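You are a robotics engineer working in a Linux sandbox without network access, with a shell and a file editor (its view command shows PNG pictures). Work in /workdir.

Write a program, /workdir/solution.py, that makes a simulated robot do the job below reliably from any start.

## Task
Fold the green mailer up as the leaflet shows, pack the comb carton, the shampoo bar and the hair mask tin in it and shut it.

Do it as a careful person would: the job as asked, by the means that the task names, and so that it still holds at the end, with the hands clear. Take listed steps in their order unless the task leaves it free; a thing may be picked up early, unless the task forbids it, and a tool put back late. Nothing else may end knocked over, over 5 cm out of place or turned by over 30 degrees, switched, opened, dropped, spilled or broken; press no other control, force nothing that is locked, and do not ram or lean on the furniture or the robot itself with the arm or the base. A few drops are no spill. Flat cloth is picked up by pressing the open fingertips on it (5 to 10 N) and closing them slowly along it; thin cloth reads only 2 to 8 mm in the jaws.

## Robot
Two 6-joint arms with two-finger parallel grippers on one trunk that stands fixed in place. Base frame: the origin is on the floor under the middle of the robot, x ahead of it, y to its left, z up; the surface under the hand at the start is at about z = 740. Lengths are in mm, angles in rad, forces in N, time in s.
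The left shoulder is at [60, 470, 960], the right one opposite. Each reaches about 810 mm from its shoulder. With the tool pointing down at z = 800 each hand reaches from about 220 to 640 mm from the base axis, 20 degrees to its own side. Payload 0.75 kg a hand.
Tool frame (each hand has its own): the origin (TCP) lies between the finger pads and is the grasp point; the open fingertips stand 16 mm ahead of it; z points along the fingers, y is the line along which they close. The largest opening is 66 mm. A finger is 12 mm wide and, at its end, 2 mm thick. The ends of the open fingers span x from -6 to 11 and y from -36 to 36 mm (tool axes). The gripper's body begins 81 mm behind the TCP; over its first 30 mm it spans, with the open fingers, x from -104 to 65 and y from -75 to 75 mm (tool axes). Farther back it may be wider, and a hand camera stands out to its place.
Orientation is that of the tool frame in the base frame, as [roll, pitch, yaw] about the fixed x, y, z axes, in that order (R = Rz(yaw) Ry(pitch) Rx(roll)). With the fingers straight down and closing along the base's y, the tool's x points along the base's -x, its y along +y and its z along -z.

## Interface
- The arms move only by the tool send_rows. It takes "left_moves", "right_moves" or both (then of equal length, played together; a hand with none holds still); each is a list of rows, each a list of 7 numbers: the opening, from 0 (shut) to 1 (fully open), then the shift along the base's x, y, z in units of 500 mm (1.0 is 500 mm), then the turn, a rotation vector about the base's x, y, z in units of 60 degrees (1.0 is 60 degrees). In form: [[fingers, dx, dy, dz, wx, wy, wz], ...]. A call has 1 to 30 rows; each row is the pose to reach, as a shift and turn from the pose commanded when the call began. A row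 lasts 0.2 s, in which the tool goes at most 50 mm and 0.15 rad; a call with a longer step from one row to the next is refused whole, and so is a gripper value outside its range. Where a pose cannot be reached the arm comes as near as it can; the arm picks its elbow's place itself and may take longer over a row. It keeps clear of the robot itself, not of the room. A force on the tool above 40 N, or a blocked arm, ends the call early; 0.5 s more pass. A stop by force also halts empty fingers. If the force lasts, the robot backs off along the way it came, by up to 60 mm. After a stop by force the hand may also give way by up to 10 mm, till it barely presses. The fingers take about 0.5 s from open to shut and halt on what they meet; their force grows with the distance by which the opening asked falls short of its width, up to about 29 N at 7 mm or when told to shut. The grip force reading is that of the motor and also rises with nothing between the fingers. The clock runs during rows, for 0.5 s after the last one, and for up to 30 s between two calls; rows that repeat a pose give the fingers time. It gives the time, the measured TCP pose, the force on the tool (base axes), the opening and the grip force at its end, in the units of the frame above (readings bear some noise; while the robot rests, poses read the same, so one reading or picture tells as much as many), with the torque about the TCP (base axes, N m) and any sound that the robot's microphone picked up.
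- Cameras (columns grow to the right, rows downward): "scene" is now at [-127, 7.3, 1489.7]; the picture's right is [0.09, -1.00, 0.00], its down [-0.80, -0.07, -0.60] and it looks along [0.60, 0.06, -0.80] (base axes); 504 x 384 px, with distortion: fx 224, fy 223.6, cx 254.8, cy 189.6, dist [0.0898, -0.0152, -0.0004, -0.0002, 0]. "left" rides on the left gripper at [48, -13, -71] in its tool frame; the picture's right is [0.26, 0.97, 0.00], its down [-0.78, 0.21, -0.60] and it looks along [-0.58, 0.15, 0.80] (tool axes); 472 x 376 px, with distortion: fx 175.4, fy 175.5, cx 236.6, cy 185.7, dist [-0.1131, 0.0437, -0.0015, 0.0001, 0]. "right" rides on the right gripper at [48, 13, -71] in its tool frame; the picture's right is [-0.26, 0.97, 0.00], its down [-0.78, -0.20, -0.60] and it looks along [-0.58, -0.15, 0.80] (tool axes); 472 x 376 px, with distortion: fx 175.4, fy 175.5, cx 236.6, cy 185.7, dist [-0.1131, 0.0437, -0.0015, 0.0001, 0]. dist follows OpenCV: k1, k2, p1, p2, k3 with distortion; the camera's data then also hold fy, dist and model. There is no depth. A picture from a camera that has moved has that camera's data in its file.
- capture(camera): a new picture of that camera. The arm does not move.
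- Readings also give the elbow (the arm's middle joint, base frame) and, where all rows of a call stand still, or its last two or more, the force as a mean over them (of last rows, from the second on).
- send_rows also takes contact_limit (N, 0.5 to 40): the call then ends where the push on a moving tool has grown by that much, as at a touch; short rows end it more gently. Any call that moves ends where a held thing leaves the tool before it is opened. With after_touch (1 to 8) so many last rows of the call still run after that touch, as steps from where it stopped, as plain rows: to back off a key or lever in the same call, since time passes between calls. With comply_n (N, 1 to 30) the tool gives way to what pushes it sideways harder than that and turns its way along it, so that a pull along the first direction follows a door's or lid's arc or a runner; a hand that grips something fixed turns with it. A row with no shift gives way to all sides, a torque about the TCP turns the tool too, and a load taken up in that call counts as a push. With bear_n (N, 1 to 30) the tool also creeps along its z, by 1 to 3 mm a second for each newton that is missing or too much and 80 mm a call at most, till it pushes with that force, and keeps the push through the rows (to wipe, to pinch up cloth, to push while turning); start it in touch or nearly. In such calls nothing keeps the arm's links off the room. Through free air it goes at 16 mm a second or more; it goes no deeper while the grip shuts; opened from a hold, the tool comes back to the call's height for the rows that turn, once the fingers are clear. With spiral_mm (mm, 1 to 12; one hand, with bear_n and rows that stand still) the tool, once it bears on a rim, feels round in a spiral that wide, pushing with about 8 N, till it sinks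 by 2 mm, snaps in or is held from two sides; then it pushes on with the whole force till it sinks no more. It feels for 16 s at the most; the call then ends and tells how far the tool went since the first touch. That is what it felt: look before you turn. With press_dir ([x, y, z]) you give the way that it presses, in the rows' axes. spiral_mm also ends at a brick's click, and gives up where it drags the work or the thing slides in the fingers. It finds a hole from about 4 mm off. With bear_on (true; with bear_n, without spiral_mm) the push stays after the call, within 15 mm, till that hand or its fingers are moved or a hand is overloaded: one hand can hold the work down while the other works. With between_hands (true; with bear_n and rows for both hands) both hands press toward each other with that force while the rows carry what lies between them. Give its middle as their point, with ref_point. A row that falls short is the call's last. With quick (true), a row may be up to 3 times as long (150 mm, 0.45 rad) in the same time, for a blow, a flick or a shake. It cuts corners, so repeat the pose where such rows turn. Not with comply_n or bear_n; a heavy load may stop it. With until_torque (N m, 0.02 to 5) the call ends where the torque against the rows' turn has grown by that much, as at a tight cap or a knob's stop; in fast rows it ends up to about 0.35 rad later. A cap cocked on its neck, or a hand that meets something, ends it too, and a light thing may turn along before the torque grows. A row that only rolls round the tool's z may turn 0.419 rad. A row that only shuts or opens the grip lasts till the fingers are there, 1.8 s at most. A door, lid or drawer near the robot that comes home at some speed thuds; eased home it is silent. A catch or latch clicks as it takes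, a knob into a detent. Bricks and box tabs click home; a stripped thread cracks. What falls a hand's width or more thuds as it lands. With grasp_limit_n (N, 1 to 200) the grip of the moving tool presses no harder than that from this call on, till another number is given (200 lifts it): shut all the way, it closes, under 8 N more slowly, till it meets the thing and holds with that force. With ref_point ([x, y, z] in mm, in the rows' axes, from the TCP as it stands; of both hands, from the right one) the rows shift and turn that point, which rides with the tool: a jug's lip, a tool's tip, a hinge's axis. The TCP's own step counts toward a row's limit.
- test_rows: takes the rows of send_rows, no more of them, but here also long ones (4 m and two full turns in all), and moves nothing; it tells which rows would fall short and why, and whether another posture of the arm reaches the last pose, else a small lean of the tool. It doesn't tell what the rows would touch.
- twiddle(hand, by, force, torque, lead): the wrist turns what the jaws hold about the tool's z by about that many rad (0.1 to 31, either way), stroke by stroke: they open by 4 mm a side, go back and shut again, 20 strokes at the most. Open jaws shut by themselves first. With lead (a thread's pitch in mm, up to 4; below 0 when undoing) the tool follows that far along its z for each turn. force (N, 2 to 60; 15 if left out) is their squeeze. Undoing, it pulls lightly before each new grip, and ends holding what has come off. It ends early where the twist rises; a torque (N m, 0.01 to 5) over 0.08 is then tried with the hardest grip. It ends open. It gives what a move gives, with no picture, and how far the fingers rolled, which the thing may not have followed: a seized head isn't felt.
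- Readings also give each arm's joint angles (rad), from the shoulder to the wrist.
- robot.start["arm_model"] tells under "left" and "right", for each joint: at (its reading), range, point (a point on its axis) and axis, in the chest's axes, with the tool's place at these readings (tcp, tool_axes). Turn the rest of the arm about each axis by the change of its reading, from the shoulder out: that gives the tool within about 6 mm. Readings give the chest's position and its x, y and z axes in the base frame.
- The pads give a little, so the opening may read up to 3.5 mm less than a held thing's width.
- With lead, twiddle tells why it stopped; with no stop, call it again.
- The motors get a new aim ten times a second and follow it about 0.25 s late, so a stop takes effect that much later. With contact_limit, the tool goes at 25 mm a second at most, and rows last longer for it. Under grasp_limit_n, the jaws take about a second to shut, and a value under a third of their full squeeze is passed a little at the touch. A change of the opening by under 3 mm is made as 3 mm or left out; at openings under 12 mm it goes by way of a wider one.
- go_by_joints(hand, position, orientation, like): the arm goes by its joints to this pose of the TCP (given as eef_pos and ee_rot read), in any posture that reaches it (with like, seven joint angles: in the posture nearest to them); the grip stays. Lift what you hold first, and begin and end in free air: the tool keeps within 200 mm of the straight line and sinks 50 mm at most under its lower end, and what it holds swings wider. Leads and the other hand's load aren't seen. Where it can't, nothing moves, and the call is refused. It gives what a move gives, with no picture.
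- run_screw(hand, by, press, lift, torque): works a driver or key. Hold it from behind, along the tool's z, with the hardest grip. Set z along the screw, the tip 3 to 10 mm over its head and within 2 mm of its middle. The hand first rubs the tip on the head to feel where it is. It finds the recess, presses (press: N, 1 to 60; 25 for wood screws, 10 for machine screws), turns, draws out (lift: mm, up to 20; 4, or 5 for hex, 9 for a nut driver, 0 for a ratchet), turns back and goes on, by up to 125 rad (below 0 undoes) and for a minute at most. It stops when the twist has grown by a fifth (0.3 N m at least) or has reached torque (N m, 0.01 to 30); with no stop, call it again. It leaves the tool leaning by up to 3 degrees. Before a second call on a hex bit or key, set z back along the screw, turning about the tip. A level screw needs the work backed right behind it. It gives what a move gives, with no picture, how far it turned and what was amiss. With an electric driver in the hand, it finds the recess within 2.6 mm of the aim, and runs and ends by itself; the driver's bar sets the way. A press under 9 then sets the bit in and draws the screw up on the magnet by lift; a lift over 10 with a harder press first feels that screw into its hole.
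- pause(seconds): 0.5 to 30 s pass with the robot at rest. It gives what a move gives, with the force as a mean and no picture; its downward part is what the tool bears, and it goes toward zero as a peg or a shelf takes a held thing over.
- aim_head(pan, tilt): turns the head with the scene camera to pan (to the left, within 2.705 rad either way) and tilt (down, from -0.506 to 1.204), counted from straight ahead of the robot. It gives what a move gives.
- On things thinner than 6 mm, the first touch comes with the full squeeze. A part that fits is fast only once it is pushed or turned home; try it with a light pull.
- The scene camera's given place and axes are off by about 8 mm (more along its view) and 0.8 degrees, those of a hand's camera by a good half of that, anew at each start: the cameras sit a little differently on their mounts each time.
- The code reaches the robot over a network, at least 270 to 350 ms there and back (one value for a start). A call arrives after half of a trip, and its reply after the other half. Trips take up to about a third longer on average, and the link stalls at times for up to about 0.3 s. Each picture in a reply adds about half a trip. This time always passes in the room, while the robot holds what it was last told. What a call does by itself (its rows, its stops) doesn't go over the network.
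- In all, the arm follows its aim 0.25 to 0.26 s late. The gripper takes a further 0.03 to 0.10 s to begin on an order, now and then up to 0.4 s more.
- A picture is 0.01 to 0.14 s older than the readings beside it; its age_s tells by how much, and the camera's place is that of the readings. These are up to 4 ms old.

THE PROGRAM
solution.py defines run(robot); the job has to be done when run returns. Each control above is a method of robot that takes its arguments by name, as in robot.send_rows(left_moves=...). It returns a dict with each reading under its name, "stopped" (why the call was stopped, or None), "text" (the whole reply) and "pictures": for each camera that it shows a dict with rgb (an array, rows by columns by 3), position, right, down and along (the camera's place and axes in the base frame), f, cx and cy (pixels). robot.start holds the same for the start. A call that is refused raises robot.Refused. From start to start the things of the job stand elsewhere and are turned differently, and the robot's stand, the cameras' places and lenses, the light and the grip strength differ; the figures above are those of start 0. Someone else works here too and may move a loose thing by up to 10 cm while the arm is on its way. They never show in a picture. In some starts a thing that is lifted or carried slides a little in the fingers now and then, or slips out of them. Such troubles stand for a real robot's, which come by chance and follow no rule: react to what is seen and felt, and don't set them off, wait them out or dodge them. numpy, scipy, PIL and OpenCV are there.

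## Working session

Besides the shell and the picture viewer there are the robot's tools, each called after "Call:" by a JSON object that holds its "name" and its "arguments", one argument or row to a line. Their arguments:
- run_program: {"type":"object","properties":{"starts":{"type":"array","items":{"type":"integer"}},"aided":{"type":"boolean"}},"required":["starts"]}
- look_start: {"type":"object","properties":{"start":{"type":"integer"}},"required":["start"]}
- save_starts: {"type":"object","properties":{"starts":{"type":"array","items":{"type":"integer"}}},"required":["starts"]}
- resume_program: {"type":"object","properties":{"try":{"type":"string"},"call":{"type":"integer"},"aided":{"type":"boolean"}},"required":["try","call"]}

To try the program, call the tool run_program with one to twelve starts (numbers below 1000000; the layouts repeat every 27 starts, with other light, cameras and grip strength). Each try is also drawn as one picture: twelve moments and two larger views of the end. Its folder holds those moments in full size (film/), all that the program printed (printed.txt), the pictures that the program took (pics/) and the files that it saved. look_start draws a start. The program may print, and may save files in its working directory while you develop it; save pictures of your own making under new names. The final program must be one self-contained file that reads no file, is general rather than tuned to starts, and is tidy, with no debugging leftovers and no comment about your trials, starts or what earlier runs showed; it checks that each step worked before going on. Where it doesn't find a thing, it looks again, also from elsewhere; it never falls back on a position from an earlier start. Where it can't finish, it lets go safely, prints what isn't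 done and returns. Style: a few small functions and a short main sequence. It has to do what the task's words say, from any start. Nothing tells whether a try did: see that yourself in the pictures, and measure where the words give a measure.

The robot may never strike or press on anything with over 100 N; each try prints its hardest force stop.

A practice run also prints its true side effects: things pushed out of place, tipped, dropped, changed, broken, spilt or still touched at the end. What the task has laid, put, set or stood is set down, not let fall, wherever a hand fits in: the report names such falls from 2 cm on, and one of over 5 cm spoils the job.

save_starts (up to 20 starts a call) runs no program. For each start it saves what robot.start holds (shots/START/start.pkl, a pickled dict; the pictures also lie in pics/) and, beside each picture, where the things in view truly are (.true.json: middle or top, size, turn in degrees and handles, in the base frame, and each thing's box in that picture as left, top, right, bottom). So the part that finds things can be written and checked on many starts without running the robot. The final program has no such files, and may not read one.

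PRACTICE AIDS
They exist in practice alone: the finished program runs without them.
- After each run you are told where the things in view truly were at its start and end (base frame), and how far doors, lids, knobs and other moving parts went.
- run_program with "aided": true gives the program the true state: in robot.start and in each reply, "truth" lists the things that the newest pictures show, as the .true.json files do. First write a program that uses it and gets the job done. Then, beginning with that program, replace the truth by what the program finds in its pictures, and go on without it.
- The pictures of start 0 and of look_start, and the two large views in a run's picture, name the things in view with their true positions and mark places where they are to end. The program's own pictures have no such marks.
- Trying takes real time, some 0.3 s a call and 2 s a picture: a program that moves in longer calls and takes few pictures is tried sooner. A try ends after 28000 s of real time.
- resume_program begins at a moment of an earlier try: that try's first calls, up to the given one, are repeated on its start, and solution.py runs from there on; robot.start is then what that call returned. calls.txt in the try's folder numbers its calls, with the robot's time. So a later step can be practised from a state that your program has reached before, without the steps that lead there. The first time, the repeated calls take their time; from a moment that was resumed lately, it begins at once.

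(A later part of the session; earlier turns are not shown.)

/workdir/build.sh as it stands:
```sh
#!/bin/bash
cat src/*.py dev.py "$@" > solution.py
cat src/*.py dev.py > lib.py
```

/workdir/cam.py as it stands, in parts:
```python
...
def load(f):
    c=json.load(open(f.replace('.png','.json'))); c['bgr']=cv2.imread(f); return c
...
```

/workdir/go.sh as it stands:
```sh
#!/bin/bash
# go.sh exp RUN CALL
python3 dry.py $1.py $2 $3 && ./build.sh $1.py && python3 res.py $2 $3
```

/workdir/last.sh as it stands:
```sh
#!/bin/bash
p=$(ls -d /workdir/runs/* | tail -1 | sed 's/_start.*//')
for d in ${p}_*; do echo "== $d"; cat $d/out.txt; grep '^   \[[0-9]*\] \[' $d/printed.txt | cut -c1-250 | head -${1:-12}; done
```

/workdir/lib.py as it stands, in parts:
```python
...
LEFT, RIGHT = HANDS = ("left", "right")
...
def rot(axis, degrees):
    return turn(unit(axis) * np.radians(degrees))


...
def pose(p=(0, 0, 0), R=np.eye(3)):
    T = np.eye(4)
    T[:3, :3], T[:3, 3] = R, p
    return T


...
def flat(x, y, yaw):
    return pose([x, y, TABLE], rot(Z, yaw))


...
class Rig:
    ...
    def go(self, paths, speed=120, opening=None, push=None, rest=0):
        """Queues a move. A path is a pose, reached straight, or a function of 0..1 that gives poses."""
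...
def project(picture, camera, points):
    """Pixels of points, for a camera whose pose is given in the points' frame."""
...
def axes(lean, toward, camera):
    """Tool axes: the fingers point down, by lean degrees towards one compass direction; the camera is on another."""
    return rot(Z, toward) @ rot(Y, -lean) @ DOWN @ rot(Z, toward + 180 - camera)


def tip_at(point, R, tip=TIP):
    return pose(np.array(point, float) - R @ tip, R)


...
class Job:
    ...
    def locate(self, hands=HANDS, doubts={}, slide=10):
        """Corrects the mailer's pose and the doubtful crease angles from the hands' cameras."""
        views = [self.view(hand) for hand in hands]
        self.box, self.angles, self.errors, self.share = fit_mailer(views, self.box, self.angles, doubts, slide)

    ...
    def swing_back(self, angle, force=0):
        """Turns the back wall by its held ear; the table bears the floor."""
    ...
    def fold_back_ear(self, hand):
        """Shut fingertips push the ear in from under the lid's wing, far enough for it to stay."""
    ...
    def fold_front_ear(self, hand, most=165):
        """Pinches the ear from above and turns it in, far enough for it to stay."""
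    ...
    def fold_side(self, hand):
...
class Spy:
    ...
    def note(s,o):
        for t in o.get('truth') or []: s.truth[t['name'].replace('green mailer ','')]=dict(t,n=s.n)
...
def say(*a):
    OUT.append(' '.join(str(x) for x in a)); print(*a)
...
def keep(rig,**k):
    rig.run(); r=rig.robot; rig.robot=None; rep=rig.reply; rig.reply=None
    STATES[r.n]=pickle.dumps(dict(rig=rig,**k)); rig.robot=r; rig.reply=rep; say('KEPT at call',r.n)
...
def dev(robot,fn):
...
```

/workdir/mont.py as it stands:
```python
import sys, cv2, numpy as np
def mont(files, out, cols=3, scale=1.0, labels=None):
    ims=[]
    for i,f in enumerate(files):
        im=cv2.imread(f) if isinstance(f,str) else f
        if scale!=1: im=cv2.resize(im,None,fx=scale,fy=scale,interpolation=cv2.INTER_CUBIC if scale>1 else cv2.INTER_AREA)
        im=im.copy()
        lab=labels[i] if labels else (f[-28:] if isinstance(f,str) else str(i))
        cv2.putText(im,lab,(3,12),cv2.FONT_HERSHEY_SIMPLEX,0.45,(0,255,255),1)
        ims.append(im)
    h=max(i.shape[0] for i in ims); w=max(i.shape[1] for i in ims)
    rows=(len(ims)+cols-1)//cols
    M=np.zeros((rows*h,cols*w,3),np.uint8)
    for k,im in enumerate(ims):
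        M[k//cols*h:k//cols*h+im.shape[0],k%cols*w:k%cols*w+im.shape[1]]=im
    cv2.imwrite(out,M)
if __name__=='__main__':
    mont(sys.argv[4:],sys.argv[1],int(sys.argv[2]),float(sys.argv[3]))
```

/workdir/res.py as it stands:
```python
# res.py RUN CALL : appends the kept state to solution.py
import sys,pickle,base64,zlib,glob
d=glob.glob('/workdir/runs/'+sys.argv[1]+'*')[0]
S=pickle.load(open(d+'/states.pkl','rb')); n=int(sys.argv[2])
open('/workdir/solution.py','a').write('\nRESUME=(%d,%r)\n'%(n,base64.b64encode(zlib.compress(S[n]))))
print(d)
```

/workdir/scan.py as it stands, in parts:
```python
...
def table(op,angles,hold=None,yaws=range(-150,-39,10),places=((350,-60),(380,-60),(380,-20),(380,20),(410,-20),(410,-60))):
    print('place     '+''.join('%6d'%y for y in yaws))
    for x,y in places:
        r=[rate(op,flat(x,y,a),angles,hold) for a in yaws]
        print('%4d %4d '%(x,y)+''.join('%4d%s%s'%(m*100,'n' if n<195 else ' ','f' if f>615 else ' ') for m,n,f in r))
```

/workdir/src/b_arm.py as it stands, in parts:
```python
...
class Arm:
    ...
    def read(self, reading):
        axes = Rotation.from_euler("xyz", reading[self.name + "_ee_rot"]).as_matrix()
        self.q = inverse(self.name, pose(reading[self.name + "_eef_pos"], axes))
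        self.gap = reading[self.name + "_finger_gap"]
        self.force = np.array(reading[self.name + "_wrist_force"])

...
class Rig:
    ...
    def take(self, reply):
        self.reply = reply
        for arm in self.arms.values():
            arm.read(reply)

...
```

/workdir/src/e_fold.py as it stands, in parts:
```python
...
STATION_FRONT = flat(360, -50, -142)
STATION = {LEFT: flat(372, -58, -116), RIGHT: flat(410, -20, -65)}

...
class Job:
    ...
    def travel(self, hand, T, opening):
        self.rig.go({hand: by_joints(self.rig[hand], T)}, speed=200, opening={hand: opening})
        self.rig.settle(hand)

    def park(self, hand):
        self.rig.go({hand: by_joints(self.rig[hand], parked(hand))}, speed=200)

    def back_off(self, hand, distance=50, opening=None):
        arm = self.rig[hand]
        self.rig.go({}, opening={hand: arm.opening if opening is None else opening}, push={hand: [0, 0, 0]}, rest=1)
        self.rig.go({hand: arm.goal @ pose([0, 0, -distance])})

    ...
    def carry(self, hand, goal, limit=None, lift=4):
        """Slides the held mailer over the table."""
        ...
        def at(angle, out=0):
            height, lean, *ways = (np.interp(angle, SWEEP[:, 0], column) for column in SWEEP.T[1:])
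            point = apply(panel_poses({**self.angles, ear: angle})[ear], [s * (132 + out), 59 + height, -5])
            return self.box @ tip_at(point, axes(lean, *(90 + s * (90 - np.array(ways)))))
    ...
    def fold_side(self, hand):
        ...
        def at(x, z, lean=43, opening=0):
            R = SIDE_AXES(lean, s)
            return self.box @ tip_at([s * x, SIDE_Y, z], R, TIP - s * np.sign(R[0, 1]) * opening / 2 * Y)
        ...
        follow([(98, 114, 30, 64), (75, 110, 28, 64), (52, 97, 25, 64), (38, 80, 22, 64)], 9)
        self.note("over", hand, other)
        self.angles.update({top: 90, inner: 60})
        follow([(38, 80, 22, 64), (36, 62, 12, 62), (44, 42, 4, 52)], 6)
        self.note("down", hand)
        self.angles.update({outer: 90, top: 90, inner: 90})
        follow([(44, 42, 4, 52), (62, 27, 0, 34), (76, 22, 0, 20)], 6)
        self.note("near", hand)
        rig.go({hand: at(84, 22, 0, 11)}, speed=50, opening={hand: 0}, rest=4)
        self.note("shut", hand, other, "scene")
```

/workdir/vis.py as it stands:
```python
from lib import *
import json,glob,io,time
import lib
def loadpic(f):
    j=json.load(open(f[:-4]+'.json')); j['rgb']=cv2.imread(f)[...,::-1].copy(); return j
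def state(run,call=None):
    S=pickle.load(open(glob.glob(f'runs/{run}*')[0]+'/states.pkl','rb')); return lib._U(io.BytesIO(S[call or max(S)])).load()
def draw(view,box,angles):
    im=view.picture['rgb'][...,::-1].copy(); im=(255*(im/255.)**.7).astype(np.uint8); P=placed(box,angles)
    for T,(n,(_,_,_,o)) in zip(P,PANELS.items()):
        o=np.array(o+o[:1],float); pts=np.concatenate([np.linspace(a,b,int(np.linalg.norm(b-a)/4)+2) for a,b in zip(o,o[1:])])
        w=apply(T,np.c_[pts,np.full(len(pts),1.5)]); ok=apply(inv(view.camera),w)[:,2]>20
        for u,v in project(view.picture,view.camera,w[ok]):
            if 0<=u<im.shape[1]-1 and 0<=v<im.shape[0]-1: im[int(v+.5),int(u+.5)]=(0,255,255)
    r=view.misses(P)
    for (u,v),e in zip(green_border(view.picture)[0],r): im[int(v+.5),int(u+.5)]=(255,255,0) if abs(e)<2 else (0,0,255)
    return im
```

```bash
cd /workdir && ./last.sh
```

```text
== /workdir/runs/047_start9
[84 187s] up box[384, -59, 742] -118 t0 | F84 B92 lfe-20 rfe-20 rbe88 lw1 | l [-191  -20  130] e[0 0 0] F[-1  0 -2] g0 | r [90 23  9] e[0 2 2] F[ 1  0 28] g2
   [86] moved [-2.1  6.4 -2.1] sd[0.6 0.6 0.2] fit0.67 err[-0.8  0.4  0.1]
[89 196s] ear 65 box[384, -59, 741] -118 t0 | B92 lfe-20 rfe-20 lbe65 rbe87 lw1 | l [-116   24   37] e[-2  2  2] F[ 16 -10  -9] g0 | r [92 20  9] e[0 2 2] F[ 2  4 27] g2
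[91 200s] ear 110 box[383, -59, 742] -117 t0 | F84 B91 lfe-20 rfe-20 lbe106 rbe87 lw1 | l [-85  19  39] e[-3  0 -1] F[-12  16   4] g0 | r [92 20 10] e[ 1  1 -1] F[ 2  5 12] g2
[93 204s] ear 165 box[383, -59, 742] -117 t0 | F84 B92 rfe-20 lbe164 rbe87 lw1 | l [-51  39  38] e[ 0 -2 -2] F[-9 15  6] g0 | r [92 20  8] e[1 2 1] F[ 2  1 29] g2
   [95] moved [-0.8  0.3  0.4] sd[0.8 1.2 0.3] fit0.97 err[-1.6  0.7 -0.4] B 92~0(92)
KEPT at call 95
   [100] moved [-1.5 -0.5 -0.3] sd[0.7 0.7 0.2] fit0.71 err[-1.3  1.1  0.2] lfe -21~1(-20) F 84~0(85)
[102 227s] pinched box[384, -57, 743] -118 t1 | F84 B70 lfe-21 rfe-20 rbe87 | l [-126  -78   50] e[-1  0 -1] F[ 1 -2  7] g2 | r [93 25 25] e[-1  1  2] F[2 2 4] g2
[104 231s] ear 45 box[383, -57, 743] -118 t1 | B70 lfe44 rfe-20 lbe90 rbe87 | l [-117  -39   55] e[-1  0 -1] F[-11  16   2] g2 | r [93 24 24] e[0 0 2] F[1 3 2] g2
[106 235s] ear 100 box[383, -57, 743] -118 t1 | F84 B70 lfe99 rfe-20 lbe90 rbe87 | l [-84 -29  56] e[0 0 0] F[-13  17   1] g2 | r [93 23 24] e[0 0 1] F[1 2 3] g2
[108 239s] ear 140 box[384, -56, 742] -119 t1 | F83 B70 lfe139 rfe-20 lbe90 rbe86 | l [-62 -41  55] e[-1  0  0] F[ 15 -22  -5] g2 | r [93 23 23] e[ 0 -1  1] F[1 1 2] g2
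spy; k['rig'].reply=robot.start; fn(**k)
                                                                                                                       ~~^^^^^
  File "solution.py", line 1007, in main
    j.fold_back_ear(LEFT); keep(rig,j=j); j.swing_back(70,4); j.fold_front_ear(LEFT); j.swing_back(83,7); j.note('eased'); j.locate(HANDS,{'back':4}); keep(rig,j=j)
                                                              ~~~~~~~~~~~~~~~~^^^^^^
  File "solution.py", line 883, in fold_front_ear
    self.note("ear %d" % b, hand)
    ~~~~~~~~~^^^^^^^^^^^^^^^^^^^^
  File "solution.py", line 986, in _note
    tell(self.rig,label,cams,self.box)
    ~~~~^^^^^^^^^^^^^^^^^^^^^^^^^^^^^^
  File "solution.py", line 954, in tell
    rig.run(); r=rig.robot; n0=r.n
    ~~~~~~~^^
  File "solution.py", line 287, in run
    raise Failed(self.reply["stopped"] or "short")
<run_path>.Failed: short

   [109] ['left hand out of reach, approached as far as the arm can: row 3 (row 3: the arm would meet the other arm; short by 4.0 mm and 0.122 rad)']
```

```bash
cd /workdir && cat > e30.py <<'E'
def main(rig,j):
    j.swing_back(40,2); j.fold_front_ear(LEFT); j.swing_back(83,7); j.note('eased'); j.locate(HANDS,{'back':4}); keep(rig,j=j)
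    j.fold_side(LEFT); keep(rig,j=j)
    rig.go({},opening={LEFT:40},rest=4); j.note('open',LEFT,RIGHT)
def run(robot): dev(robot,main)
E
./go.sh e30 047 95 | grep -v "{'r.plat'"
```

```text
   22s ear 140 {'l.fing-front': 7} 
   25s ear 165 {'hh': 29, 'l.fing-front': 0} 
   29s done {'hh': 29, 'l.fing-front': 0} 
   37s lifted {'l.low': 19, 'r.plat': 204} 
   39s under {'l.low': 19, 'r.plat': 204} 
   41s outer 68 {'l.rail-left inner': 4} 
rows time 51.800000000000004
/workdir/runs/047_start9
```

Call:
{"name": "resume_program", "arguments": {
  "try": "runs/047_start9",
  "call": 95,
  "aided": true
}}

```text
start 9: the program ran to its end; ended at 294 s after 47 calls; force stops 0; side effects: order box right back ear is still touched; order box left inner is still touched; picture: runs/048_start9/film.png
truly, at the start (base frame, mm): green mailer middle [345.0, -78.0, 741.0], turned -98.0 degrees; comb carton middle [568.0, 249.0, 748.0], turned 157.0 degrees; green mailer inside top [349.0, -79.0, 743.0], turned -98.0 degrees; shampoo bar middle [431.0, 246.0, 750.0], turned 174.0 degrees; hair mask tin middle [485.0, 117.0, 749.0], turned -18.0 degrees; green mailer left inner wall middle [374.0, 126.0, 741.0], turned to 0.0 degrees (shut 90.0, open 0.0); green mailer front wall middle [252.0, -65.0, 741.0], turned to 0.0 degrees (shut 90.0, open 0.0); green mailer back wall middle [439.0, -91.0, 741.0], turned to -0.0 degrees (shut 90.0, open 0.0); green mailer right outer wall middle [327.0, -206.0, 741.0], turned to -0.0 degrees (shut 90.0, open 0.0); green mailer left wall top middle [368.0, 88.0, 741.0], turned to 0.0 degrees (shut 90.0, open 0.0); green mailer right front ear middle [237.0, -180.0, 741.0], turned to -0.0 degrees (shut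 90.0, open 0.0); green mailer right back ear middle [421.0, -206.0, 741.0], turned to 0.0 degrees (shut 90.0, open 0.0); green mailer right wall top middle [322.0, -244.0, 741.0], turned to 0.0 degrees (shut 90.0, open 0.0); green mailer left outer wall middle [363.0, 50.0, 741.0], turned to -0.0 degrees (shut 90.0, open 0.0); green mailer left front ear middle [269.0, 50.0, 741.0], turned to -0.0 degrees (shut 90.0, open 0.0); green mailer left back ear middle [453.0, 24.0, 741.0], turned to 0.0 degrees (shut 90.0, open 0.0)
truly, at the end (base frame, mm): green mailer middle [377.0, -59.0, 741.0], turned -115.0 degrees; comb carton middle [568.0, 249.0, 748.0], turned 157.0 degrees; green mailer inside top [381.0, -61.0, 743.0], turned -115.0 degrees; shampoo bar middle [431.0, 246.0, 750.0], turned 174.0 degrees; hair mask tin middle [637.0, 0.0, 749.0], turned -3.0 degrees; green mailer left outer wall middle [418.0, 26.0, 777.0], turned to 88.7 degrees (shut 90.0, open 0.0); green mailer left inner wall middle [410.0, 10.0, 782.0], turned to 91.4 degrees (shut 90.0, open 0.0); green mailer right back ear middle [370.0, -155.0, 777.0], turned to 90.0 degrees (shut 90.0, open 0.0); green mailer left wall top middle [417.0, 24.0, 814.0], turned to 69.9 degrees (shut 90.0, open 0.0); green mailer left front ear middle [384.0, 38.0, 777.0], turned to 89.4 degrees (shut 90.0, open 0.0); green mailer left back ear middle [448.0, 8.0, 777.0], turned to 89.4 degrees (shut 90.0, open 0.0); green mailer right outer wall middle [322.0, -175.0, 742.0], turned to 0.3 degrees (shut 90.0, open 0.0); green mailer right wall top middle [305.0, -210.0, 742.0], turned to 0.1 degrees (shut 90.0, open 0.0); green mailer right front ear middle [264.0, -132.0, 775.0], turned to -20.2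 degrees (shut 90.0, open 0.0); green mailer back wall middle [433.0, -85.0, 777.0], turned to 86.0 degrees (shut 90.0, open 0.0); green mailer left lid wing middle [485.0, 10.0, 870.0], turned to 0.5 degrees (shut 90.0, open 0.0)
truly, parts that move: green mailer left inner wall turns from 90 (shut) to 0 (open) degrees: 0 at the start, 0 to 109.8 on the way, 91.4 at the end; green mailer front wall turns from 90 (shut) to 0 (open) degrees: 0 at the start, 0 to 87 on the way, 86 at the end; green mailer back wall turns from 90 (shut) to 0 (open) degrees: -0 at the start, -0 to 92.4 on the way, 86 at the end; green mailer right outer wall turns from 90 (shut) to 0 (open) degrees: -0 at the start, -0 to 3.9 on the way, 0.3 at the end; green mailer left wall top turns from 90 (shut) to 0 (open) degrees: 0 at the start, 0 to 97.6 on the way, 69.9 at the end; green mailer right front ear turns from 90 (shut) to 0 (open) degrees: -0 at the start, -20.3 to -0 on the way, -20.2 at the end; green mailer right back ear turns from 90 (shut) to 0 (open) degrees: 0 at the start, 0 to 93.1 on the way, 90 at the end; green mailer right wall top turns from 90 (shut) to 0 (open) degrees: 0 at the start, 0 to 0.1 on the way, 0.1 at the end
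```

```bash
cd /workdir && ./last.sh
```

```text
== /workdir/runs/048_start9
   [100] moved [ 1.  -0.4  0.3] sd[0.8 0.7 0.2] fit0.62 err[-0.2  1.7 -0.1] lfe -20~8(-20) F 87~0(85)
[102 228s] pinched box[383, -58, 742] -117 t0 | F87 B41 lfe-20 rfe-20 rbe88 | l [-126  -74   51] e[-1  0 -1] F[-9 11  3] g2 | r [91 39 36] e[ 0  1 -2] F[10  6  1] g2
[104 232s] ear 45 box[383, -58, 742] -117 t0 | B42 lfe44 rfe-20 lbe90 rbe88 | l [-117  -36   53] e[-1 -1 -1] F[-14  18   2] g2 | r [91 39 36] e[ 0  1 -2] F[ 7  5 -1] g2
[106 236s] ear 100 box[383, -58, 742] -118 t1 | F86 B42 lfe99 rfe-20 lbe90 rbe87 | l [-85 -26  54] e[-1 -1  0] F[-16  21   1] g2 | r [92 39 36] e[ 0  1 -2] F[ 5  5 -2] g2
[108 239s] ear 140 box[384, -59, 742] -118 t1 | F86 B42 lfe139 rfe-20 lbe90 rbe87 | l [-63 -37  53] e[-2  1  0] F[ 16 -23  -5] g2 | r [92 39 36] e[ 0  1 -2] F[ 4  3 -2] g2
[110 243s] ear 165 box[385, -58, 743] -119 t1 | F82 B42 lfe155 rfe-20 lbe90 rbe87 | l [-60 -48  55] e[-6  4  2] F[ 14 -18  -4] g3 | r [92 38 37] e[ 0  0 -1] F[ 2  4 -1] g2
[112 249s] done box[383, -59, 742] -118 t0 | F85 B41 lfe87 rfe-20 lbe90 rbe87 | l [-93 -25  98] e[ 0  0 -1] F[ 0 -1 -8] g14 | r [93 39 36] e[ 1  1 -2] F[ 2  3 -2] g2
[113 252s] eased box[384, -60, 742] -118 t0 | F85 B84 lfe87 rfe-20 lbe90 rbe87 lw1 | l [-93 -25 100] e[0 0 1] F[ 6 -8  0] g14 | r [93 19 14] e[1 1 0] F[ 2  2 14] g2
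   [115] moved [ 0.5  0.7 -1.3] sd[0.8 0.7 0.2] fit0.67 err[-1.1  0.5 -0.4] B 84~1(85)
KEPT at call 115
[118 262s] lifted box[384, -60, 748] -119 t4 | F85 B85 rfe-20 rbe87 RO3 | l [-259  -11    5] e[-1 -1  0] F[-17   7   6] g0 | r [93 21 14] e[1 1 0] F[5 9 0] g2
[120 264s] under box[383, -60, 742] -118 t0 | F85 B85 rfe-20 rbe88 LO11 LT7 LI6 | l [-229  -10   27] e[-4  0 -1] F[ 19  -6 -10] g0 | r [93 21 13] e[2 1 0] F[ -7 -12  12] g2
[122 267s] outer 42 box[383, -60, 742] -118 t0 | B85 lfe87 rfe-20 rbe88 LO27 LT26 LI13 | l [-182   -9   73] e[-4  1 -1] F[20 -7 -6] g0 | r [93 21 13] e[2 1 0] F[-2 -1  5] g2
[124 270s] outer 68 box[384, -62, 741] -119 t0 | B85 lfe87 rfe-20 lbe90 rbe88 LO63 LT12 LI3 lw1 | l [-131   -4   67] e[-12   6  10] F[-7 16 15] g0 | r [93 21 13] e[2 1 0] F[-1 -3  6] g2
[126 272s] outer 92 box[375, -62, 742] -114 t0 | B85 lfe88 rfe-20 lbe90 rbe92 LO84 LT10 LI3 lw1 | l [-98  -9  54] e[-4  1 -1] F[-13  12   5] g0 | r [93 21 13] e[2 1 0] F[ 0 -2  6] g2
[128 276s] up box[374, -62, 742] -113 t0 | B85 lfe88 rfe-20 lbe90 rbe92 LO80 LT13 LI4 | l [-122  -25   98] e[-1  1  0] F[ 16 -14  -4] g64 | r [93 21 13] e[ 2  1 -1] F[ 0 -1  3] g2
[131 279s] over box[374, -62, 741] -113 t0 | B86 lfe90 rfe-20 lbe90 rbe93 LO90 LT70 LI13 | l [-68 -20  68] e[-3  2  1] F[-12  16   4] g64 | r [93 21 13] e[ 2  1 -1] F[ 0 -2  4] g2
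[133 283s] down box[374, -62, 741] -113 t0 | F85 B86 lfe89 rfe-20 lbe90 rbe93 LO88 LT97 LI30 | l [-69 -11  43] e[0 1 3] F[-11  15   4] g52 | r [93 21 13] e[ 2  0 -1] F[ 0 -2  3] g2
[135 287s] near box[375, -60, 742] -114 t0 | F86 B86 lfe89 rfe-20 lbe89 rbe91 LO89 LT92 LI71 | l [-80  -9  28] e[6 0 6] F[  9 -18  -5] g23 | r [92 20 13] e[2 0 0] F[0 0 4] g2
[139 289s] shut box[377, -59, 742] -115 t0 | B86 lfe89 rfe-20 lbe89 rbe90 LO89 LT70 LI109 | l [-88  -7  31] e[2 3 9] F[ 5 -8 -4] g8 | r [92 19 13] e[ 1 -1 -1] F[-1  0  3] g2
KEPT at call 139
[142 292s] open box[377, -59, 741] -115 t0 | B86 lfe89 rfe-20 lbe89 rbe90 LO88 LT69 LI91 | l [-88  -8  31] e[1 2 9] F[-4  5  1] g40 | r [92 19 13] e[ 1 -1 -1] F[0 0 3] g2
```

```bash
cd /workdir && cat > t.py <<'E'
from vis import *
L=pickle.load(open('runs/048_start9/log.pkl','rb'))
for n,name,kw,o in L:
    if n in (133,135,137,140,141,142):
        T={t['name'][13:]:t for t in o.get('truth') or []}
        print(n,{k:(T[k].get('now'),T[k].get('centre')) for k in T if k.startswith('left') and 'wing' not in k})
print([t for t in o['truth'] if 'inner' in t['name'] or t['name']=='green mailer'])
import os; print(sorted(os.listdir('runs/048_start9/pics'))[-30:])
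E
python3 t.py; ls runs/011_start9/pics/*.png
```

```text
133 {'left inner wall': (30.9, [397.0, -6.0, 791.0]), 'left wall top': (97.6, [410.0, 22.0, 812.0]), 'left outer wall': (88.6, [411.0, 25.0, 777.0]), 'left back ear': (90.0, [441.0, 7.0, 777.0]), 'left front ear': (89.4, [377.0, 35.0, 777.0])}
135 {'left inner wall': (71.0, [407.0, 10.0, 779.0]), 'left outer wall': (89.2, [414.0, 25.0, 777.0]), 'left wall top': (92.8, [412.0, 22.0, 812.0]), 'left back ear': (89.4, [444.0, 8.0, 777.0]), 'left front ear': (89.4, [380.0, 36.0, 777.0])}
137 {'left inner wall': (109.8, [414.0, 19.0, 780.0]), 'left outer wall': (89.9, [417.0, 25.0, 777.0]), 'left wall top': (70.3, [416.0, 22.0, 814.0]), 'left front ear': (89.6, [384.0, 37.0, 778.0]), 'left back ear': (89.6, [447.0, 7.0, 777.0])}
140 {'left outer wall': (88.7, [418.0, 26.0, 777.0]), 'left inner wall': (91.5, [410.0, 10.0, 782.0]), 'left wall top': (69.9, [417.0, 24.0, 814.0]), 'left front ear': (89.4, [384.0, 38.0, 777.0]), 'left back ear': (89.4, [448.0, 8.0, 777.0])}
141 {'left outer wall': (88.7, [418.0, 26.0, 777.0]), 'left inner wall': (91.4, [410.0, 10.0, 782.0]), 'left wall top': (69.9, [417.0, 24.0, 814.0]), 'left front ear': (89.4, [384.0, 38.0, 777.0]), 'left back ear': (89.4, [448.0, 8.0, 777.0])}
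142 {'left outer wall': (88.7, [418.0, 26.0, 777.0]), 'left inner wall': (91.4, [410.0, 10.0, 782.0]), 'left wall top': (69.9, [417.0, 24.0, 814.0]), 'left front ear': (89.4, [384.0, 38.0, 777.0]), 'left back ear': (89.4, [448.0, 8.0, 777.0])}
[{'name': 'green mailer', 'centre': [377.0, -59.0, 741.0], 'size': [186.0, 118.0, 3.0], 'yaw': -115.0, 'tilt': 0, 'foot_top_z': [740.0, 743.0]}, {'name': 'green mailer left inner wall', 'centre': [410.0, 10.0, 782.0], 'handles': [[406.0, 2.0, 756.0]], 'moves': 'turns', 'axis': [0.9, -0.43, 0.0], 'pivot': [415.0, 21.0, 815.0], 'now': 91.4, 'shut_open': [90.0, 0.0]}]
['152_left.json', '152_left.png', '154_left.json', '154_left.png', '156_left.json', '156_left.png', '158_left.json', '158_left.png', '160_left.json', '160_left.png', '163_left.json', '163_left.png', '165_left.json', '165_left.png', '166_right.json', '166_right.png', '168_left.json', '168_left.png', '170_left.json', '170_left.png', '172_left.json', '172_left.png', '173_right.json', '173_right.png', '174_scene.json', '174_scene.png', '176_left.json', '176_left.png', '177_right.json', '177_right.png']
runs/011_start9/pics/000_left.png
runs/011_start9/pics/000_right.png
runs/011_start9/pics/000_scene.png
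runs/011_start9/pics/003_scene.png
runs/011_start9/pics/005_right.png
runs/011_start9/pics/008_right.png
runs/011_start9/pics/010_right.png
runs/011_start9/pics/013_right.png
runs/011_start9/pics/015_right.png
runs/011_start9/pics/019_right.png
runs/011_start9/pics/022_right.png
runs/011_start9/pics/025_left.png
runs/011_start9/pics/027_left.png
runs/011_start9/pics/030_left.png
runs/011_start9/pics/032_left.png
runs/011_start9/pics/035_left.png
runs/011_start9/pics/038_left.png
runs/011_start9/pics/041_left.png
```

```bash
cd /workdir && cat > t.py <<'E'
from vis import *
k=state('011',32); sv=k['sv']; rig=k['rig']
ims=[]
fs=sorted(glob.glob('runs/011_start9/pics/*_left.png'))[1:]
for f,v in zip(fs,[v for v in sv.views if v[0]==LEFT]):
    p=loadpic(f); C=v[2]
    xs=np.arange(-255,-75,.25); ys=np.arange(65,-65,-.25); g=np.stack(np.meshgrid(xs,ys),-1); P=np.concatenate([g,np.full(g.shape[:2]+(1,),3.)],-1)
    px=project(p,C,P); im=cv2.remap(p['rgb'][...,::-1],px[...,0].astype('f'),px[...,1].astype('f'),cv2.INTER_CUBIC)
    ims.append((np.linalg.norm(C[:3,3]-[-200,0,0]),(255*(im/255.)**.7).astype(np.uint8)))
ims.sort(key=lambda a:a[0]); print([int(a[0]) for a in ims])
from mont import mont
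mont([a[1] for a in ims[:4]],'v/a.png',2,1)
E
python3 t.py; python3 mont.py v/b.png 2 1.5 runs/048_start9/pics/{168,170,172,176}_left.png
```

```text
[143, 201, 260, 269, 275, 309, 318]
```

View /workdir/v/a.png

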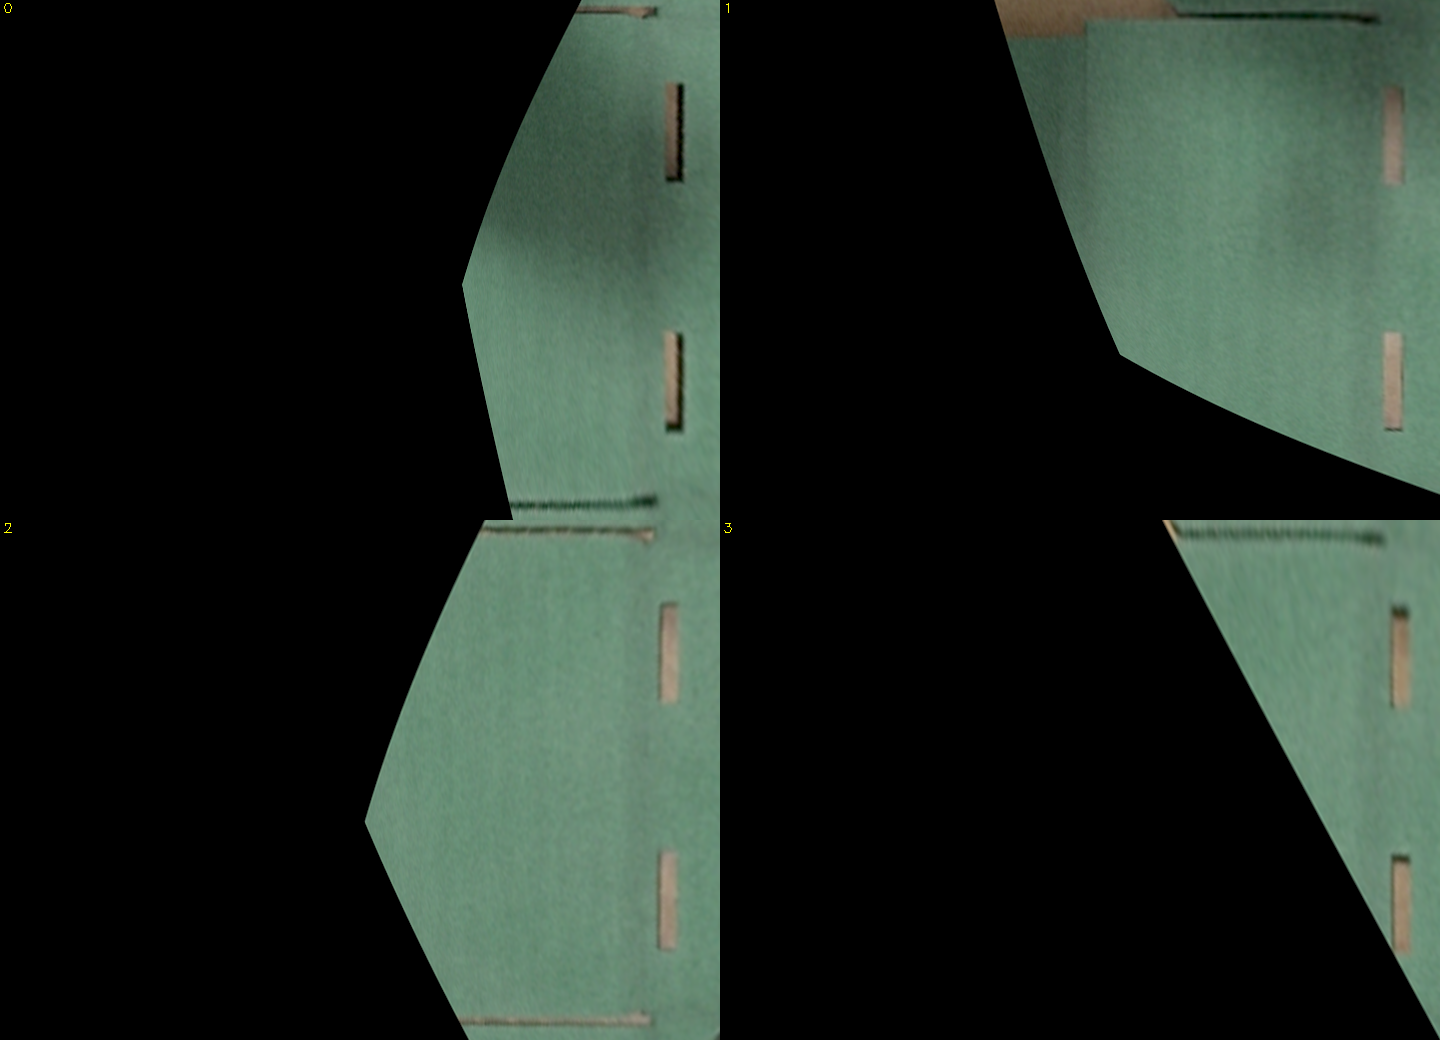

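View /workdir/v/b.png

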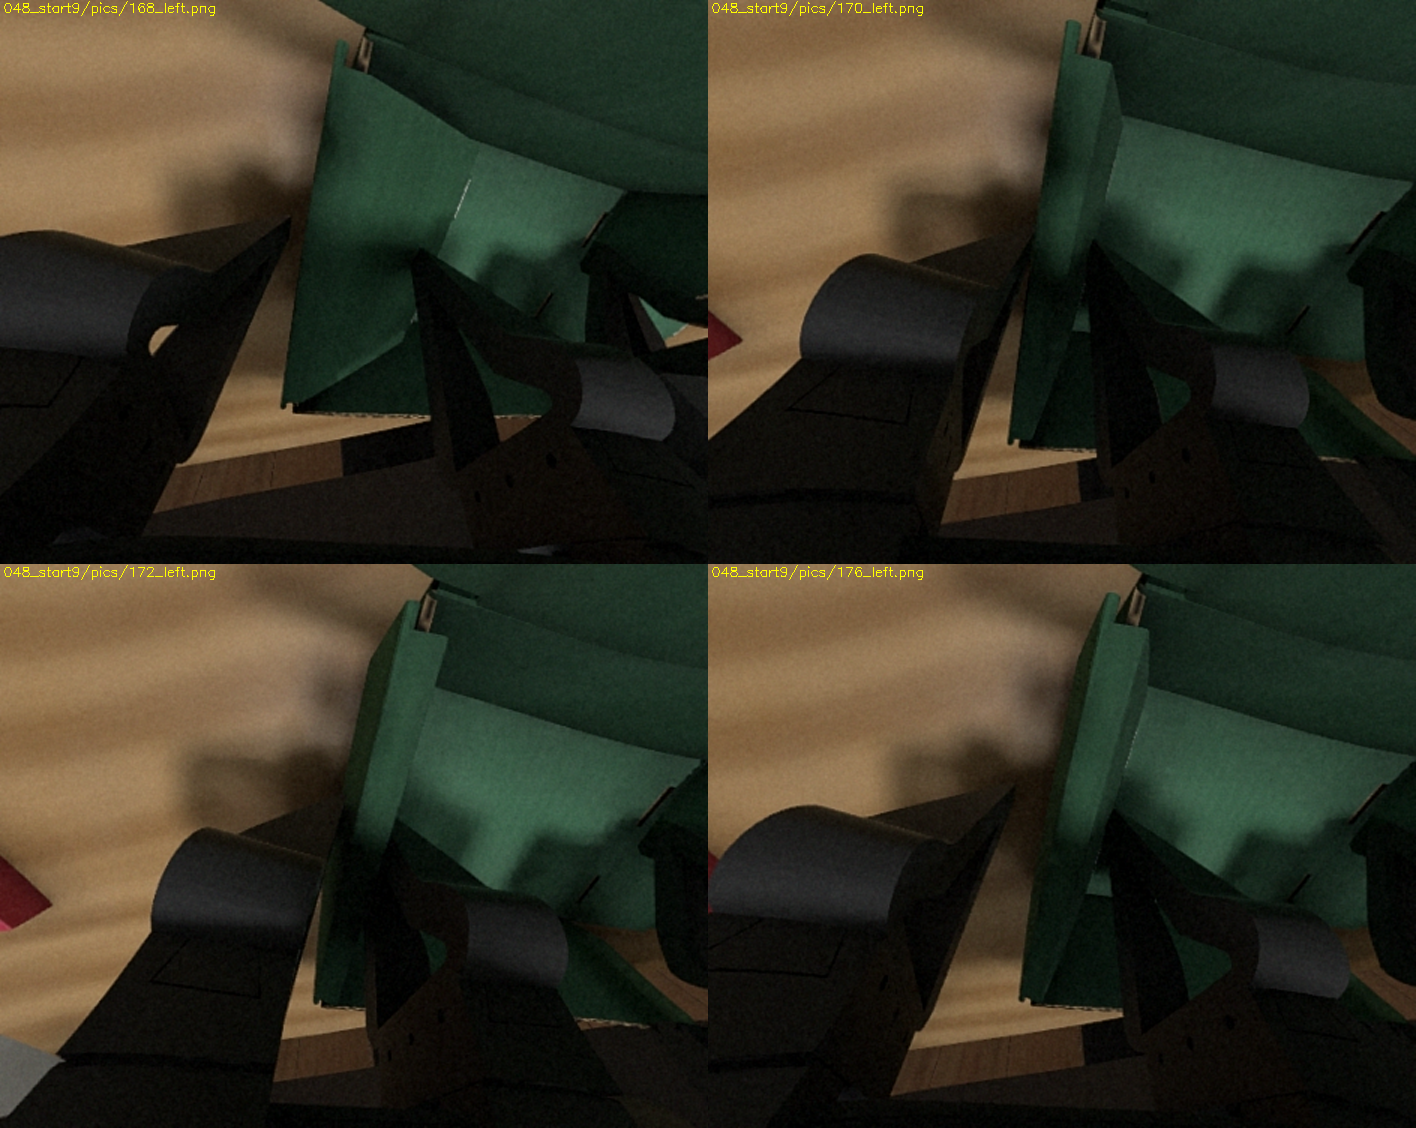

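```bash
cd /workdir && cat > e31.py <<'E'
def fine(j,label):
    j.note(label,LEFT); T=j.rig.robot.truth; say('      ',[T[k]['now'] for k in('left outer wall','left wall top','left inner wall')])
def main(rig,j):
    j.locate(HANDS,{'back':4}); T=rig[LEFT].tool; rig[LEFT].aim=rig[LEFT].q.copy()
    rig.go({},opening={LEFT:13},rest=5); fine(j,'13')
    rig.go({},opening={LEFT:7},rest=5); fine(j,'7')
    rig.go({LEFT:pose([0,0,-22])@T},speed=20,rest=2); fine(j,'slid')
    rig.go({},opening={LEFT:0},rest=5); fine(j,'shut')
    rig.go({},push={LEFT:[0,0,-20]},rest=5); fine(j,'pushed')
    rig.go({},push={LEFT:[0,0,0]},opening={LEFT:13},rest=5); fine(j,'13')
    rig.go({},opening={LEFT:30},rest=5); fine(j,'30')
def run(robot): dev(robot,main)
E
./go.sh e31 048 139 | grep -v "{'r.plat'" | tail -3
```

```text
Traceback (most recent call last):
  File "/workdir/dry.py", line 42, in <module>
    main(**k); tell(k['rig'],'end'); print('rows time',ROWS[0]*.2)
    ~~~~^^^^^
  File "/tmp/dry_src.py", line 1007, in main
    rig.go({},opening={LEFT:13},rest=5); fine(j,'13')
                                         ~~~~^^^^^^^^
  File "/tmp/dry_src.py", line 1004, in fine
    j.note(label,LEFT); T=j.rig.robot.truth; say('      ',[T[k]['now'] for k in('left outer wall','left wall top','left inner wall')])
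                          ^^^^^^^^^^^^^^^^^
AttributeError: 'NoneType' object has no attribute 'truth'
```

```bash
cd /workdir && ./build.sh e31.py && python3 res.py 048 139
```

```text
/workdir/runs/048_start9
```

Call:
{"name": "resume_program", "arguments": {
  "try": "runs/048_start9",
  "call": 139,
  "aided": true
}}

```text
start 9: the program ran to its end; ended at 307 s after 13 calls; force stops 1, the hardest at 60 N; side effects: order box is still touched; order box right back ear is still touched; picture: runs/049_start9/film.png
truly, at the start (base frame, mm): green mailer middle [345.0, -78.0, 741.0], turned -98.0 degrees; comb carton middle [568.0, 249.0, 748.0], turned 157.0 degrees; green mailer inside top [349.0, -79.0, 743.0], turned -98.0 degrees; shampoo bar middle [431.0, 246.0, 750.0], turned 174.0 degrees; hair mask tin middle [485.0, 117.0, 749.0], turned -18.0 degrees; green mailer left inner wall middle [374.0, 126.0, 741.0], turned to 0.0 degrees (shut 90.0, open 0.0); green mailer front wall middle [252.0, -65.0, 741.0], turned to 0.0 degrees (shut 90.0, open 0.0); green mailer back wall middle [439.0, -91.0, 741.0], turned to -0.0 degrees (shut 90.0, open 0.0); green mailer right outer wall middle [327.0, -206.0, 741.0], turned to -0.0 degrees (shut 90.0, open 0.0); green mailer left wall top middle [368.0, 88.0, 741.0], turned to 0.0 degrees (shut 90.0, open 0.0); green mailer right front ear middle [237.0, -180.0, 741.0], turned to -0.0 degrees (shut 90.0, open 0.0); green mailer right back ear middle [421.0, -206.0, 741.0], turned to 0.0 degrees (shut 90.0, open 0.0); green mailer right wall top middle [322.0, -244.0, 741.0], turned to 0.0 degrees (shut 90.0, open 0.0); green mailer left outer wall middle [363.0, 50.0, 741.0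], turned to -0.0 degrees (shut 90.0, open 0.0); green mailer left front ear middle [269.0, 50.0, 741.0], turned to -0.0 degrees (shut 90.0, open 0.0); green mailer left back ear middle [453.0, 24.0, 741.0], turned to 0.0 degrees (shut 90.0, open 0.0)
truly, at the end (base frame, mm): green mailer middle [379.0, -60.0, 741.0], turned -117.0 degrees; comb carton middle [568.0, 249.0, 748.0], turned 157.0 degrees; green mailer inside top [383.0, -61.0, 743.0], turned -117.0 degrees; shampoo bar middle [431.0, 246.0, 750.0], turned 174.0 degrees; green mailer left outer wall middle [422.0, 24.0, 777.0], turned to 89.7 degrees (shut 90.0, open 0.0); green mailer left inner wall middle [418.0, 17.0, 779.0], turned to 98.8 degrees (shut 90.0, open 0.0); green mailer right back ear middle [370.0, -156.0, 777.0], turned to 88.6 degrees (shut 90.0, open 0.0); green mailer left front ear middle [390.0, 36.0, 777.0], turned to 89.5 degrees (shut 90.0, open 0.0); green mailer left back ear middle [451.0, 5.0, 777.0], turned to 89.5 degrees (shut 90.0, open 0.0); green mailer right outer wall middle [321.0, -175.0, 742.0], turned to 0.2 degrees (shut 90.0, open 0.0); green mailer left wall top middle [420.0, 21.0, 813.0], turned to 80.5 degrees (shut 90.0, open 0.0); green mailer right wall top middle [304.0, -209.0, 742.0], turned to 0.1 degrees (shut 90.0, open 0.0); green mailer right front ear middle [266.0, -131.0, 775.0], turned to -20.2 degrees (shut 90.0, open 0.0); green mailer back wall middle [434.0, -87.0, 777.0], turned to 86.3 degrees (shut 90.0, open 0.0); green mailer front wall middle [325.0, -32.0, 777.0], turned to 87.6 degrees (shut 90.0, open 0.0); green mailer right lid wing middle [390.0, -187.0, 870.0], turned to 0.6 degrees (shut 90.0, open 0.0)
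truly, parts that move: green mailer left inner wall turns from 90 (shut) to 0 (open) degrees: 0 at the start, 0 to 111.1 on the way, 98.8 at the end; green mailer front wall turns from 90 (shut) to 0 (open) degrees: 0 at the start, 0 to 87.6 on the way, 87.6 at the end; green mailer back wall turns from 90 (shut) to 0 (open) degrees: -0 at the start, -0 to 92.3 on the way, 86.3 at the end; green mailer right outer wall turns from 90 (shut) to 0 (open) degrees: -0 at the start, -0 to 3.9 on the way, 0.2 at the end; green mailer left wall top turns from 90 (shut) to 0 (open) degrees: 0 at the start, 0 to 97.6 on the way, 80.5 at the end; green mailer right front ear turns from 90 (shut) to 0 (open) degrees: -0 at the start, -20.3 to -0 on the way, -20.2 at the end; green mailer right back ear turns from 90 (shut) to 0 (open) degrees: 0 at the start, 0 to 93.1 on the way, 88.6 at the end; green mailer right wall top turns from 90 (shut) to 0 (open) degrees: 0 at the start, 0 to 0.1 on the way, 0.1 at the end
```

```bash
cd /workdir && ./last.sh
```

```text
== /workdir/runs/049_start9
   [141] moved [ 3.  -7.1  3. ] sd[0.5 0.7 0.2] fit0.62 err[-0.6  0.1 -0.4] B 85~1(86)
[143 294s] 13 box[377, -58, 742] -115 t0 | F85 B86 lfe89 rfe-20 lbe89 rbe89 LO89 LT70 LI104 | l [-90   5  31] e[1 0 0] F[ 2 -1  0] g13 | r [90 21 13] e[ 0 -2  0] F[-1  1  3] g2
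       [89.6, 70.6, 104.5]
[145 296s] 7 box[377, -59, 742] -116 t0 | B86 lfe89 rfe-20 lbe89 rbe89 LO90 LT68 LI111 | l [-91   5  31] e[0 0 1] F[ 1 -2  0] g9 | r [90 21 13] e[ 1 -2  0] F[-1  0  3] g2
       [90.0, 68.9, 111.1]
[147 300s] slid box[379, -60, 741] -117 t0 | F86 B86 lfe89 rfe-20 lbe89 rbe89 LO90 LT80 LI100 | l [-90  10  29] e[ 0  5 20] F[-5  8 21] g9 | r [91 21 13] e[ 1 -1 -1] F[-1 -1  4] g2
       [90.3, 80.1, 100.2]
[149 302s] shut box[379, -60, 741] -117 t0 | F87 B86 lfe89 rfe-20 lbe89 rbe89 LO90 LT80 LI100 | l [-91  10  29] e[ 0  5 20] F[-15  20  10] g9 | r [91 21 13] e[ 1 -1 -1] F[-1 -1  4] g2
       [90.3, 80.1, 100.2]
[151 305s] pushed box[379, -60, 741] -117 t0 | F87 B86 lfe89 rfe-20 lbe89 rbe89 LO89 LT80 LI99 | l [-91  10  23] e[ 0  5 14] F[ 0  2 32] g8 | r [91 21 13] e[ 1 -1 -1] F[-2 -2  4] g2
       [89.7, 80.6, 99.7]
                           ~~^^^^^
  File "solution.py", line 1012, in main
    rig.go({},push={LEFT:[0,0,0]},opening={LEFT:13},rest=5); fine(j,'13')
                                                             ~~~~^^^^^^^^
  File "solution.py", line 1004, in fine
    j.note(label,LEFT); T=j.rig.robot.truth; say('      ',[T[k]['now'] for k in('left outer wall','left wall top','left inner wall')])
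    ~~~~~~^^^^^^^^^^^^
  File "solution.py", line 986, in _note
    tell(self.rig,label,cams,self.box)
    ~~~~^^^^^^^^^^^^^^^^^^^^^^^^^^^^^^
  File "solution.py", line 954, in tell
    rig.run(); r=rig.robot; n0=r.n
    ~~~~~~~^^
  File "solution.py", line 287, in run
    raise Failed(self.reply["stopped"] or "short")
<run_path>.Failed: stopped in row 2 (left hand): the force on the tool passed its limit at 60 N (the readings are from after the stop); the commanded pose is now the measured one

   [146] ['heard: click, click']
   [152] ['stops so far: 1, the hardest at 60 N', 'stopped in row 2 (left hand): the force on the tool passed its limit at 60 N (the readings are from after the stop); the commanded pose is now the measured one']
```

```bash
cd /workdir && cat > t.py <<'E'
from scan import *
A={'front':87,'back':87,'right back ear':65,'right front ear':-20}
H={LEFT:tip_at([-90,-10,28],rot(X,8)@axes(0,0,90))}
P=((350,-60),(380,-60),(380,-20),(380,20),(380,60),(410,-20),(410,20),(410,-60))
print('right back ear'); table(lambda j:j.fold_back_ear(RIGHT),A,H,places=P)
print('right front ear'); table(lambda j:j.fold_front_ear(RIGHT),A,H,places=P)
print('right side'); table(lambda j:j.fold_side(RIGHT),A,H,places=P)
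E
python3 t.py
```

```text
right back ear
place       -150  -140  -130  -120  -110  -100   -90   -80   -70   -60   -50   -40
 350  -60    5n   -3n   17n   37n   25     7  -100  -100  -100  -100  -100  -100  
 380  -60    9n   -7n   12n   33    19    -6  -100  -100  -100  -100  -100  -100  
 380  -20   14n   -4n    7n   29    21     7  -100  -100  -100    -1  -100  -100  
 380   20   18n    1n    2n   24    22     6  -100  -100     6    14     9  -100  
 380   60   -9n    7n   -4n   17    24     7  -100     2    18    24    22  -100  
 410  -20   18n    0     3    24    16     2  -100  -100     3     6  -100  -100  
 410   20   13n    5    -2    19    18     0  -100     5    19    17     2  -100  
 410  -60   -8n   -5     8    26    14  -100  -100  -100  -100    -7  -100  -100  
right front ear
place       -150  -140  -130  -120  -110  -100   -90   -80   -70   -60   -50   -40
 350  -60    5    -3    17    25     5  -100  -100  -100  -100  -100  -100  -100  
 380  -60    9    -7    12    19     0  -100  -100  -100  -100  -100  -100  -100  
 380  -20   14    -4     7    22     3  -100  -100  -100  -100  -100  -100  -100  
 380   20   20     1     2    24     6  -100  -100  -100  -100  -100  -100  -100  
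 380   60  -10     7    -4    17     9  -100  -100  -100  -100  -100  -100  -100  
 410  -20   18     0     3    17    -2  -100  -100  -100  -100  -100  -100  -100  
 410   20   19     5    -2    19     1  -100  -100  -100  -100  -100  -100  -100  
 410  -60   -8    -5     8    13    -6  -100  -100  -100  -100  -100  -100  -100  
right side
place       -150  -140  -130  -120  -110  -100   -90   -80   -70   -60   -50   -40
 350  -60    5n -100n -100n -100n -100n -100     2    20     8     0    -8 f-100 f
 380  -60    9n -100n   -3n -100n -100n -100    13    21    10     0    -6 f-100 f
 380  -20   14n   -4n   -1n   -7n -100n -100    15    34    20    10     1 f-100 f
 380   20   20n    1n -100n    1n -100n -100    18    42    31    20     3 f-100 f
 380   60   19n    7n -100n    4n -100n   -5    23    37    35    25    -4 f -24 f
 410  -20   15n    0n   -5n -100n -100     0    26    35    22    12 f -10 f-100 f
 410   20   24n    5n -100n   -7n -100     2    30    42    32    20 f -24 f-100 f
 410  -60  -11n   -5n    1n -100n -100    -2    24    23    12     3 f-100 f-100 f
```

```bash
cd /workdir && python3 - <<'E'
s=open('src/e_fold.py').read()
a=s.index('        rig.go({hand: at(84, 22, 0, 11)}')
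s=s[:a]+'''        rig.go({hand: at(84, 24, 0, 11)}, speed=50, opening={hand: 0}, rest=4)
        self.note("shut", hand)
        self.press_home(hand)

    def press_home(self, hand):
        """Pushes the pinched double wall down till both its tabs have clicked."""
        rig = self.rig
        rig[hand].aim = rig[hand].q.copy()
        for opening, force in ((0, 20), (7, 20), (7, 26)):
            rig.go({}, opening={hand: opening}, rest=3)
            rig.go({}, push={hand: [0, 0, -force]}, rest=6)
            self.note("pressed", hand)
            rig.go({}, push={hand: [0, 0, -5]}, opening={hand: opening}, rest=1)
            if rig.heard.count("click") >= 2:
                break
        rig.go({}, opening={hand: 0}, rest=3)
        rig.heard = ""
'''
s=s.replace("STATION = {LEFT: flat(372, -58, -116), RIGHT: flat(410, -20, -65)}","STATION = {LEFT: flat(368, -60, -119), RIGHT: flat(385, 20, -78)}")
open('src/e_fold.py','w').write(s)
s=open('src/b_arm.py').read()
s=s.replace('''        self.reply = reply
''','''        self.reply = reply
        self.heard += "".join(line for line in reply["text"].splitlines() if line.startswith("heard"))
''')
open('src/b_arm.py','w').write(s)
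E
cat > e32.py <<'E'
def main(rig,j):
    j.locate(HANDS,{'back':4}); j.press_home(LEFT); j.back_off(RIGHT,70,16); j.angles['right back ear']=65; j.locate(HANDS,{'back':4,'right back ear':10}); 
    j.carry(LEFT,STATION[LEFT],lift=2); rig.go({},push={LEFT:[0,0,-10]},rest=1); j.locate(); keep(rig,j=j)
    j.fold_back_ear(RIGHT); keep(rig,j=j); j.fold_front_ear(RIGHT); keep(rig,j=j)
    rig.go({},push={LEFT:[0,0,0]},rest=1); j.park(RIGHT); j.carry(LEFT,STATION[RIGHT]); rig.go({},push={LEFT:[0,0,-6]},rest=1); 
    j.travel(RIGHT,j.box@tip_at([190,-20,130],axes(20,140,50)),0); j.locate(HANDS,{'back':3}); keep(rig,j=j)
    j.fold_side(RIGHT); keep(rig,j=j)
def run(robot): dev(robot,main)
E
./go.sh e32 048 139 | grep -v "{'r.plat'"
```

```text
   19s ear 165 {'hh': 24} 
   21s keep {'hh': 28} 
   34s ear 140 {'hh': 22, 'r.fing-front': 7} 
   36s ear 165 {'hh': 13, 'r.fing-front': 0} 
   40s done {'hh': 13, 'r.fing-front': 0} 
   53s keep {'l.fing-front': 5} 
   57s lifted {'r.low': 19} 
   59s under {'r.low': 19} 
   61s outer 68 {'r.rail-right inner': 4} 
rows time 79.4
/workdir/runs/048_start9
```

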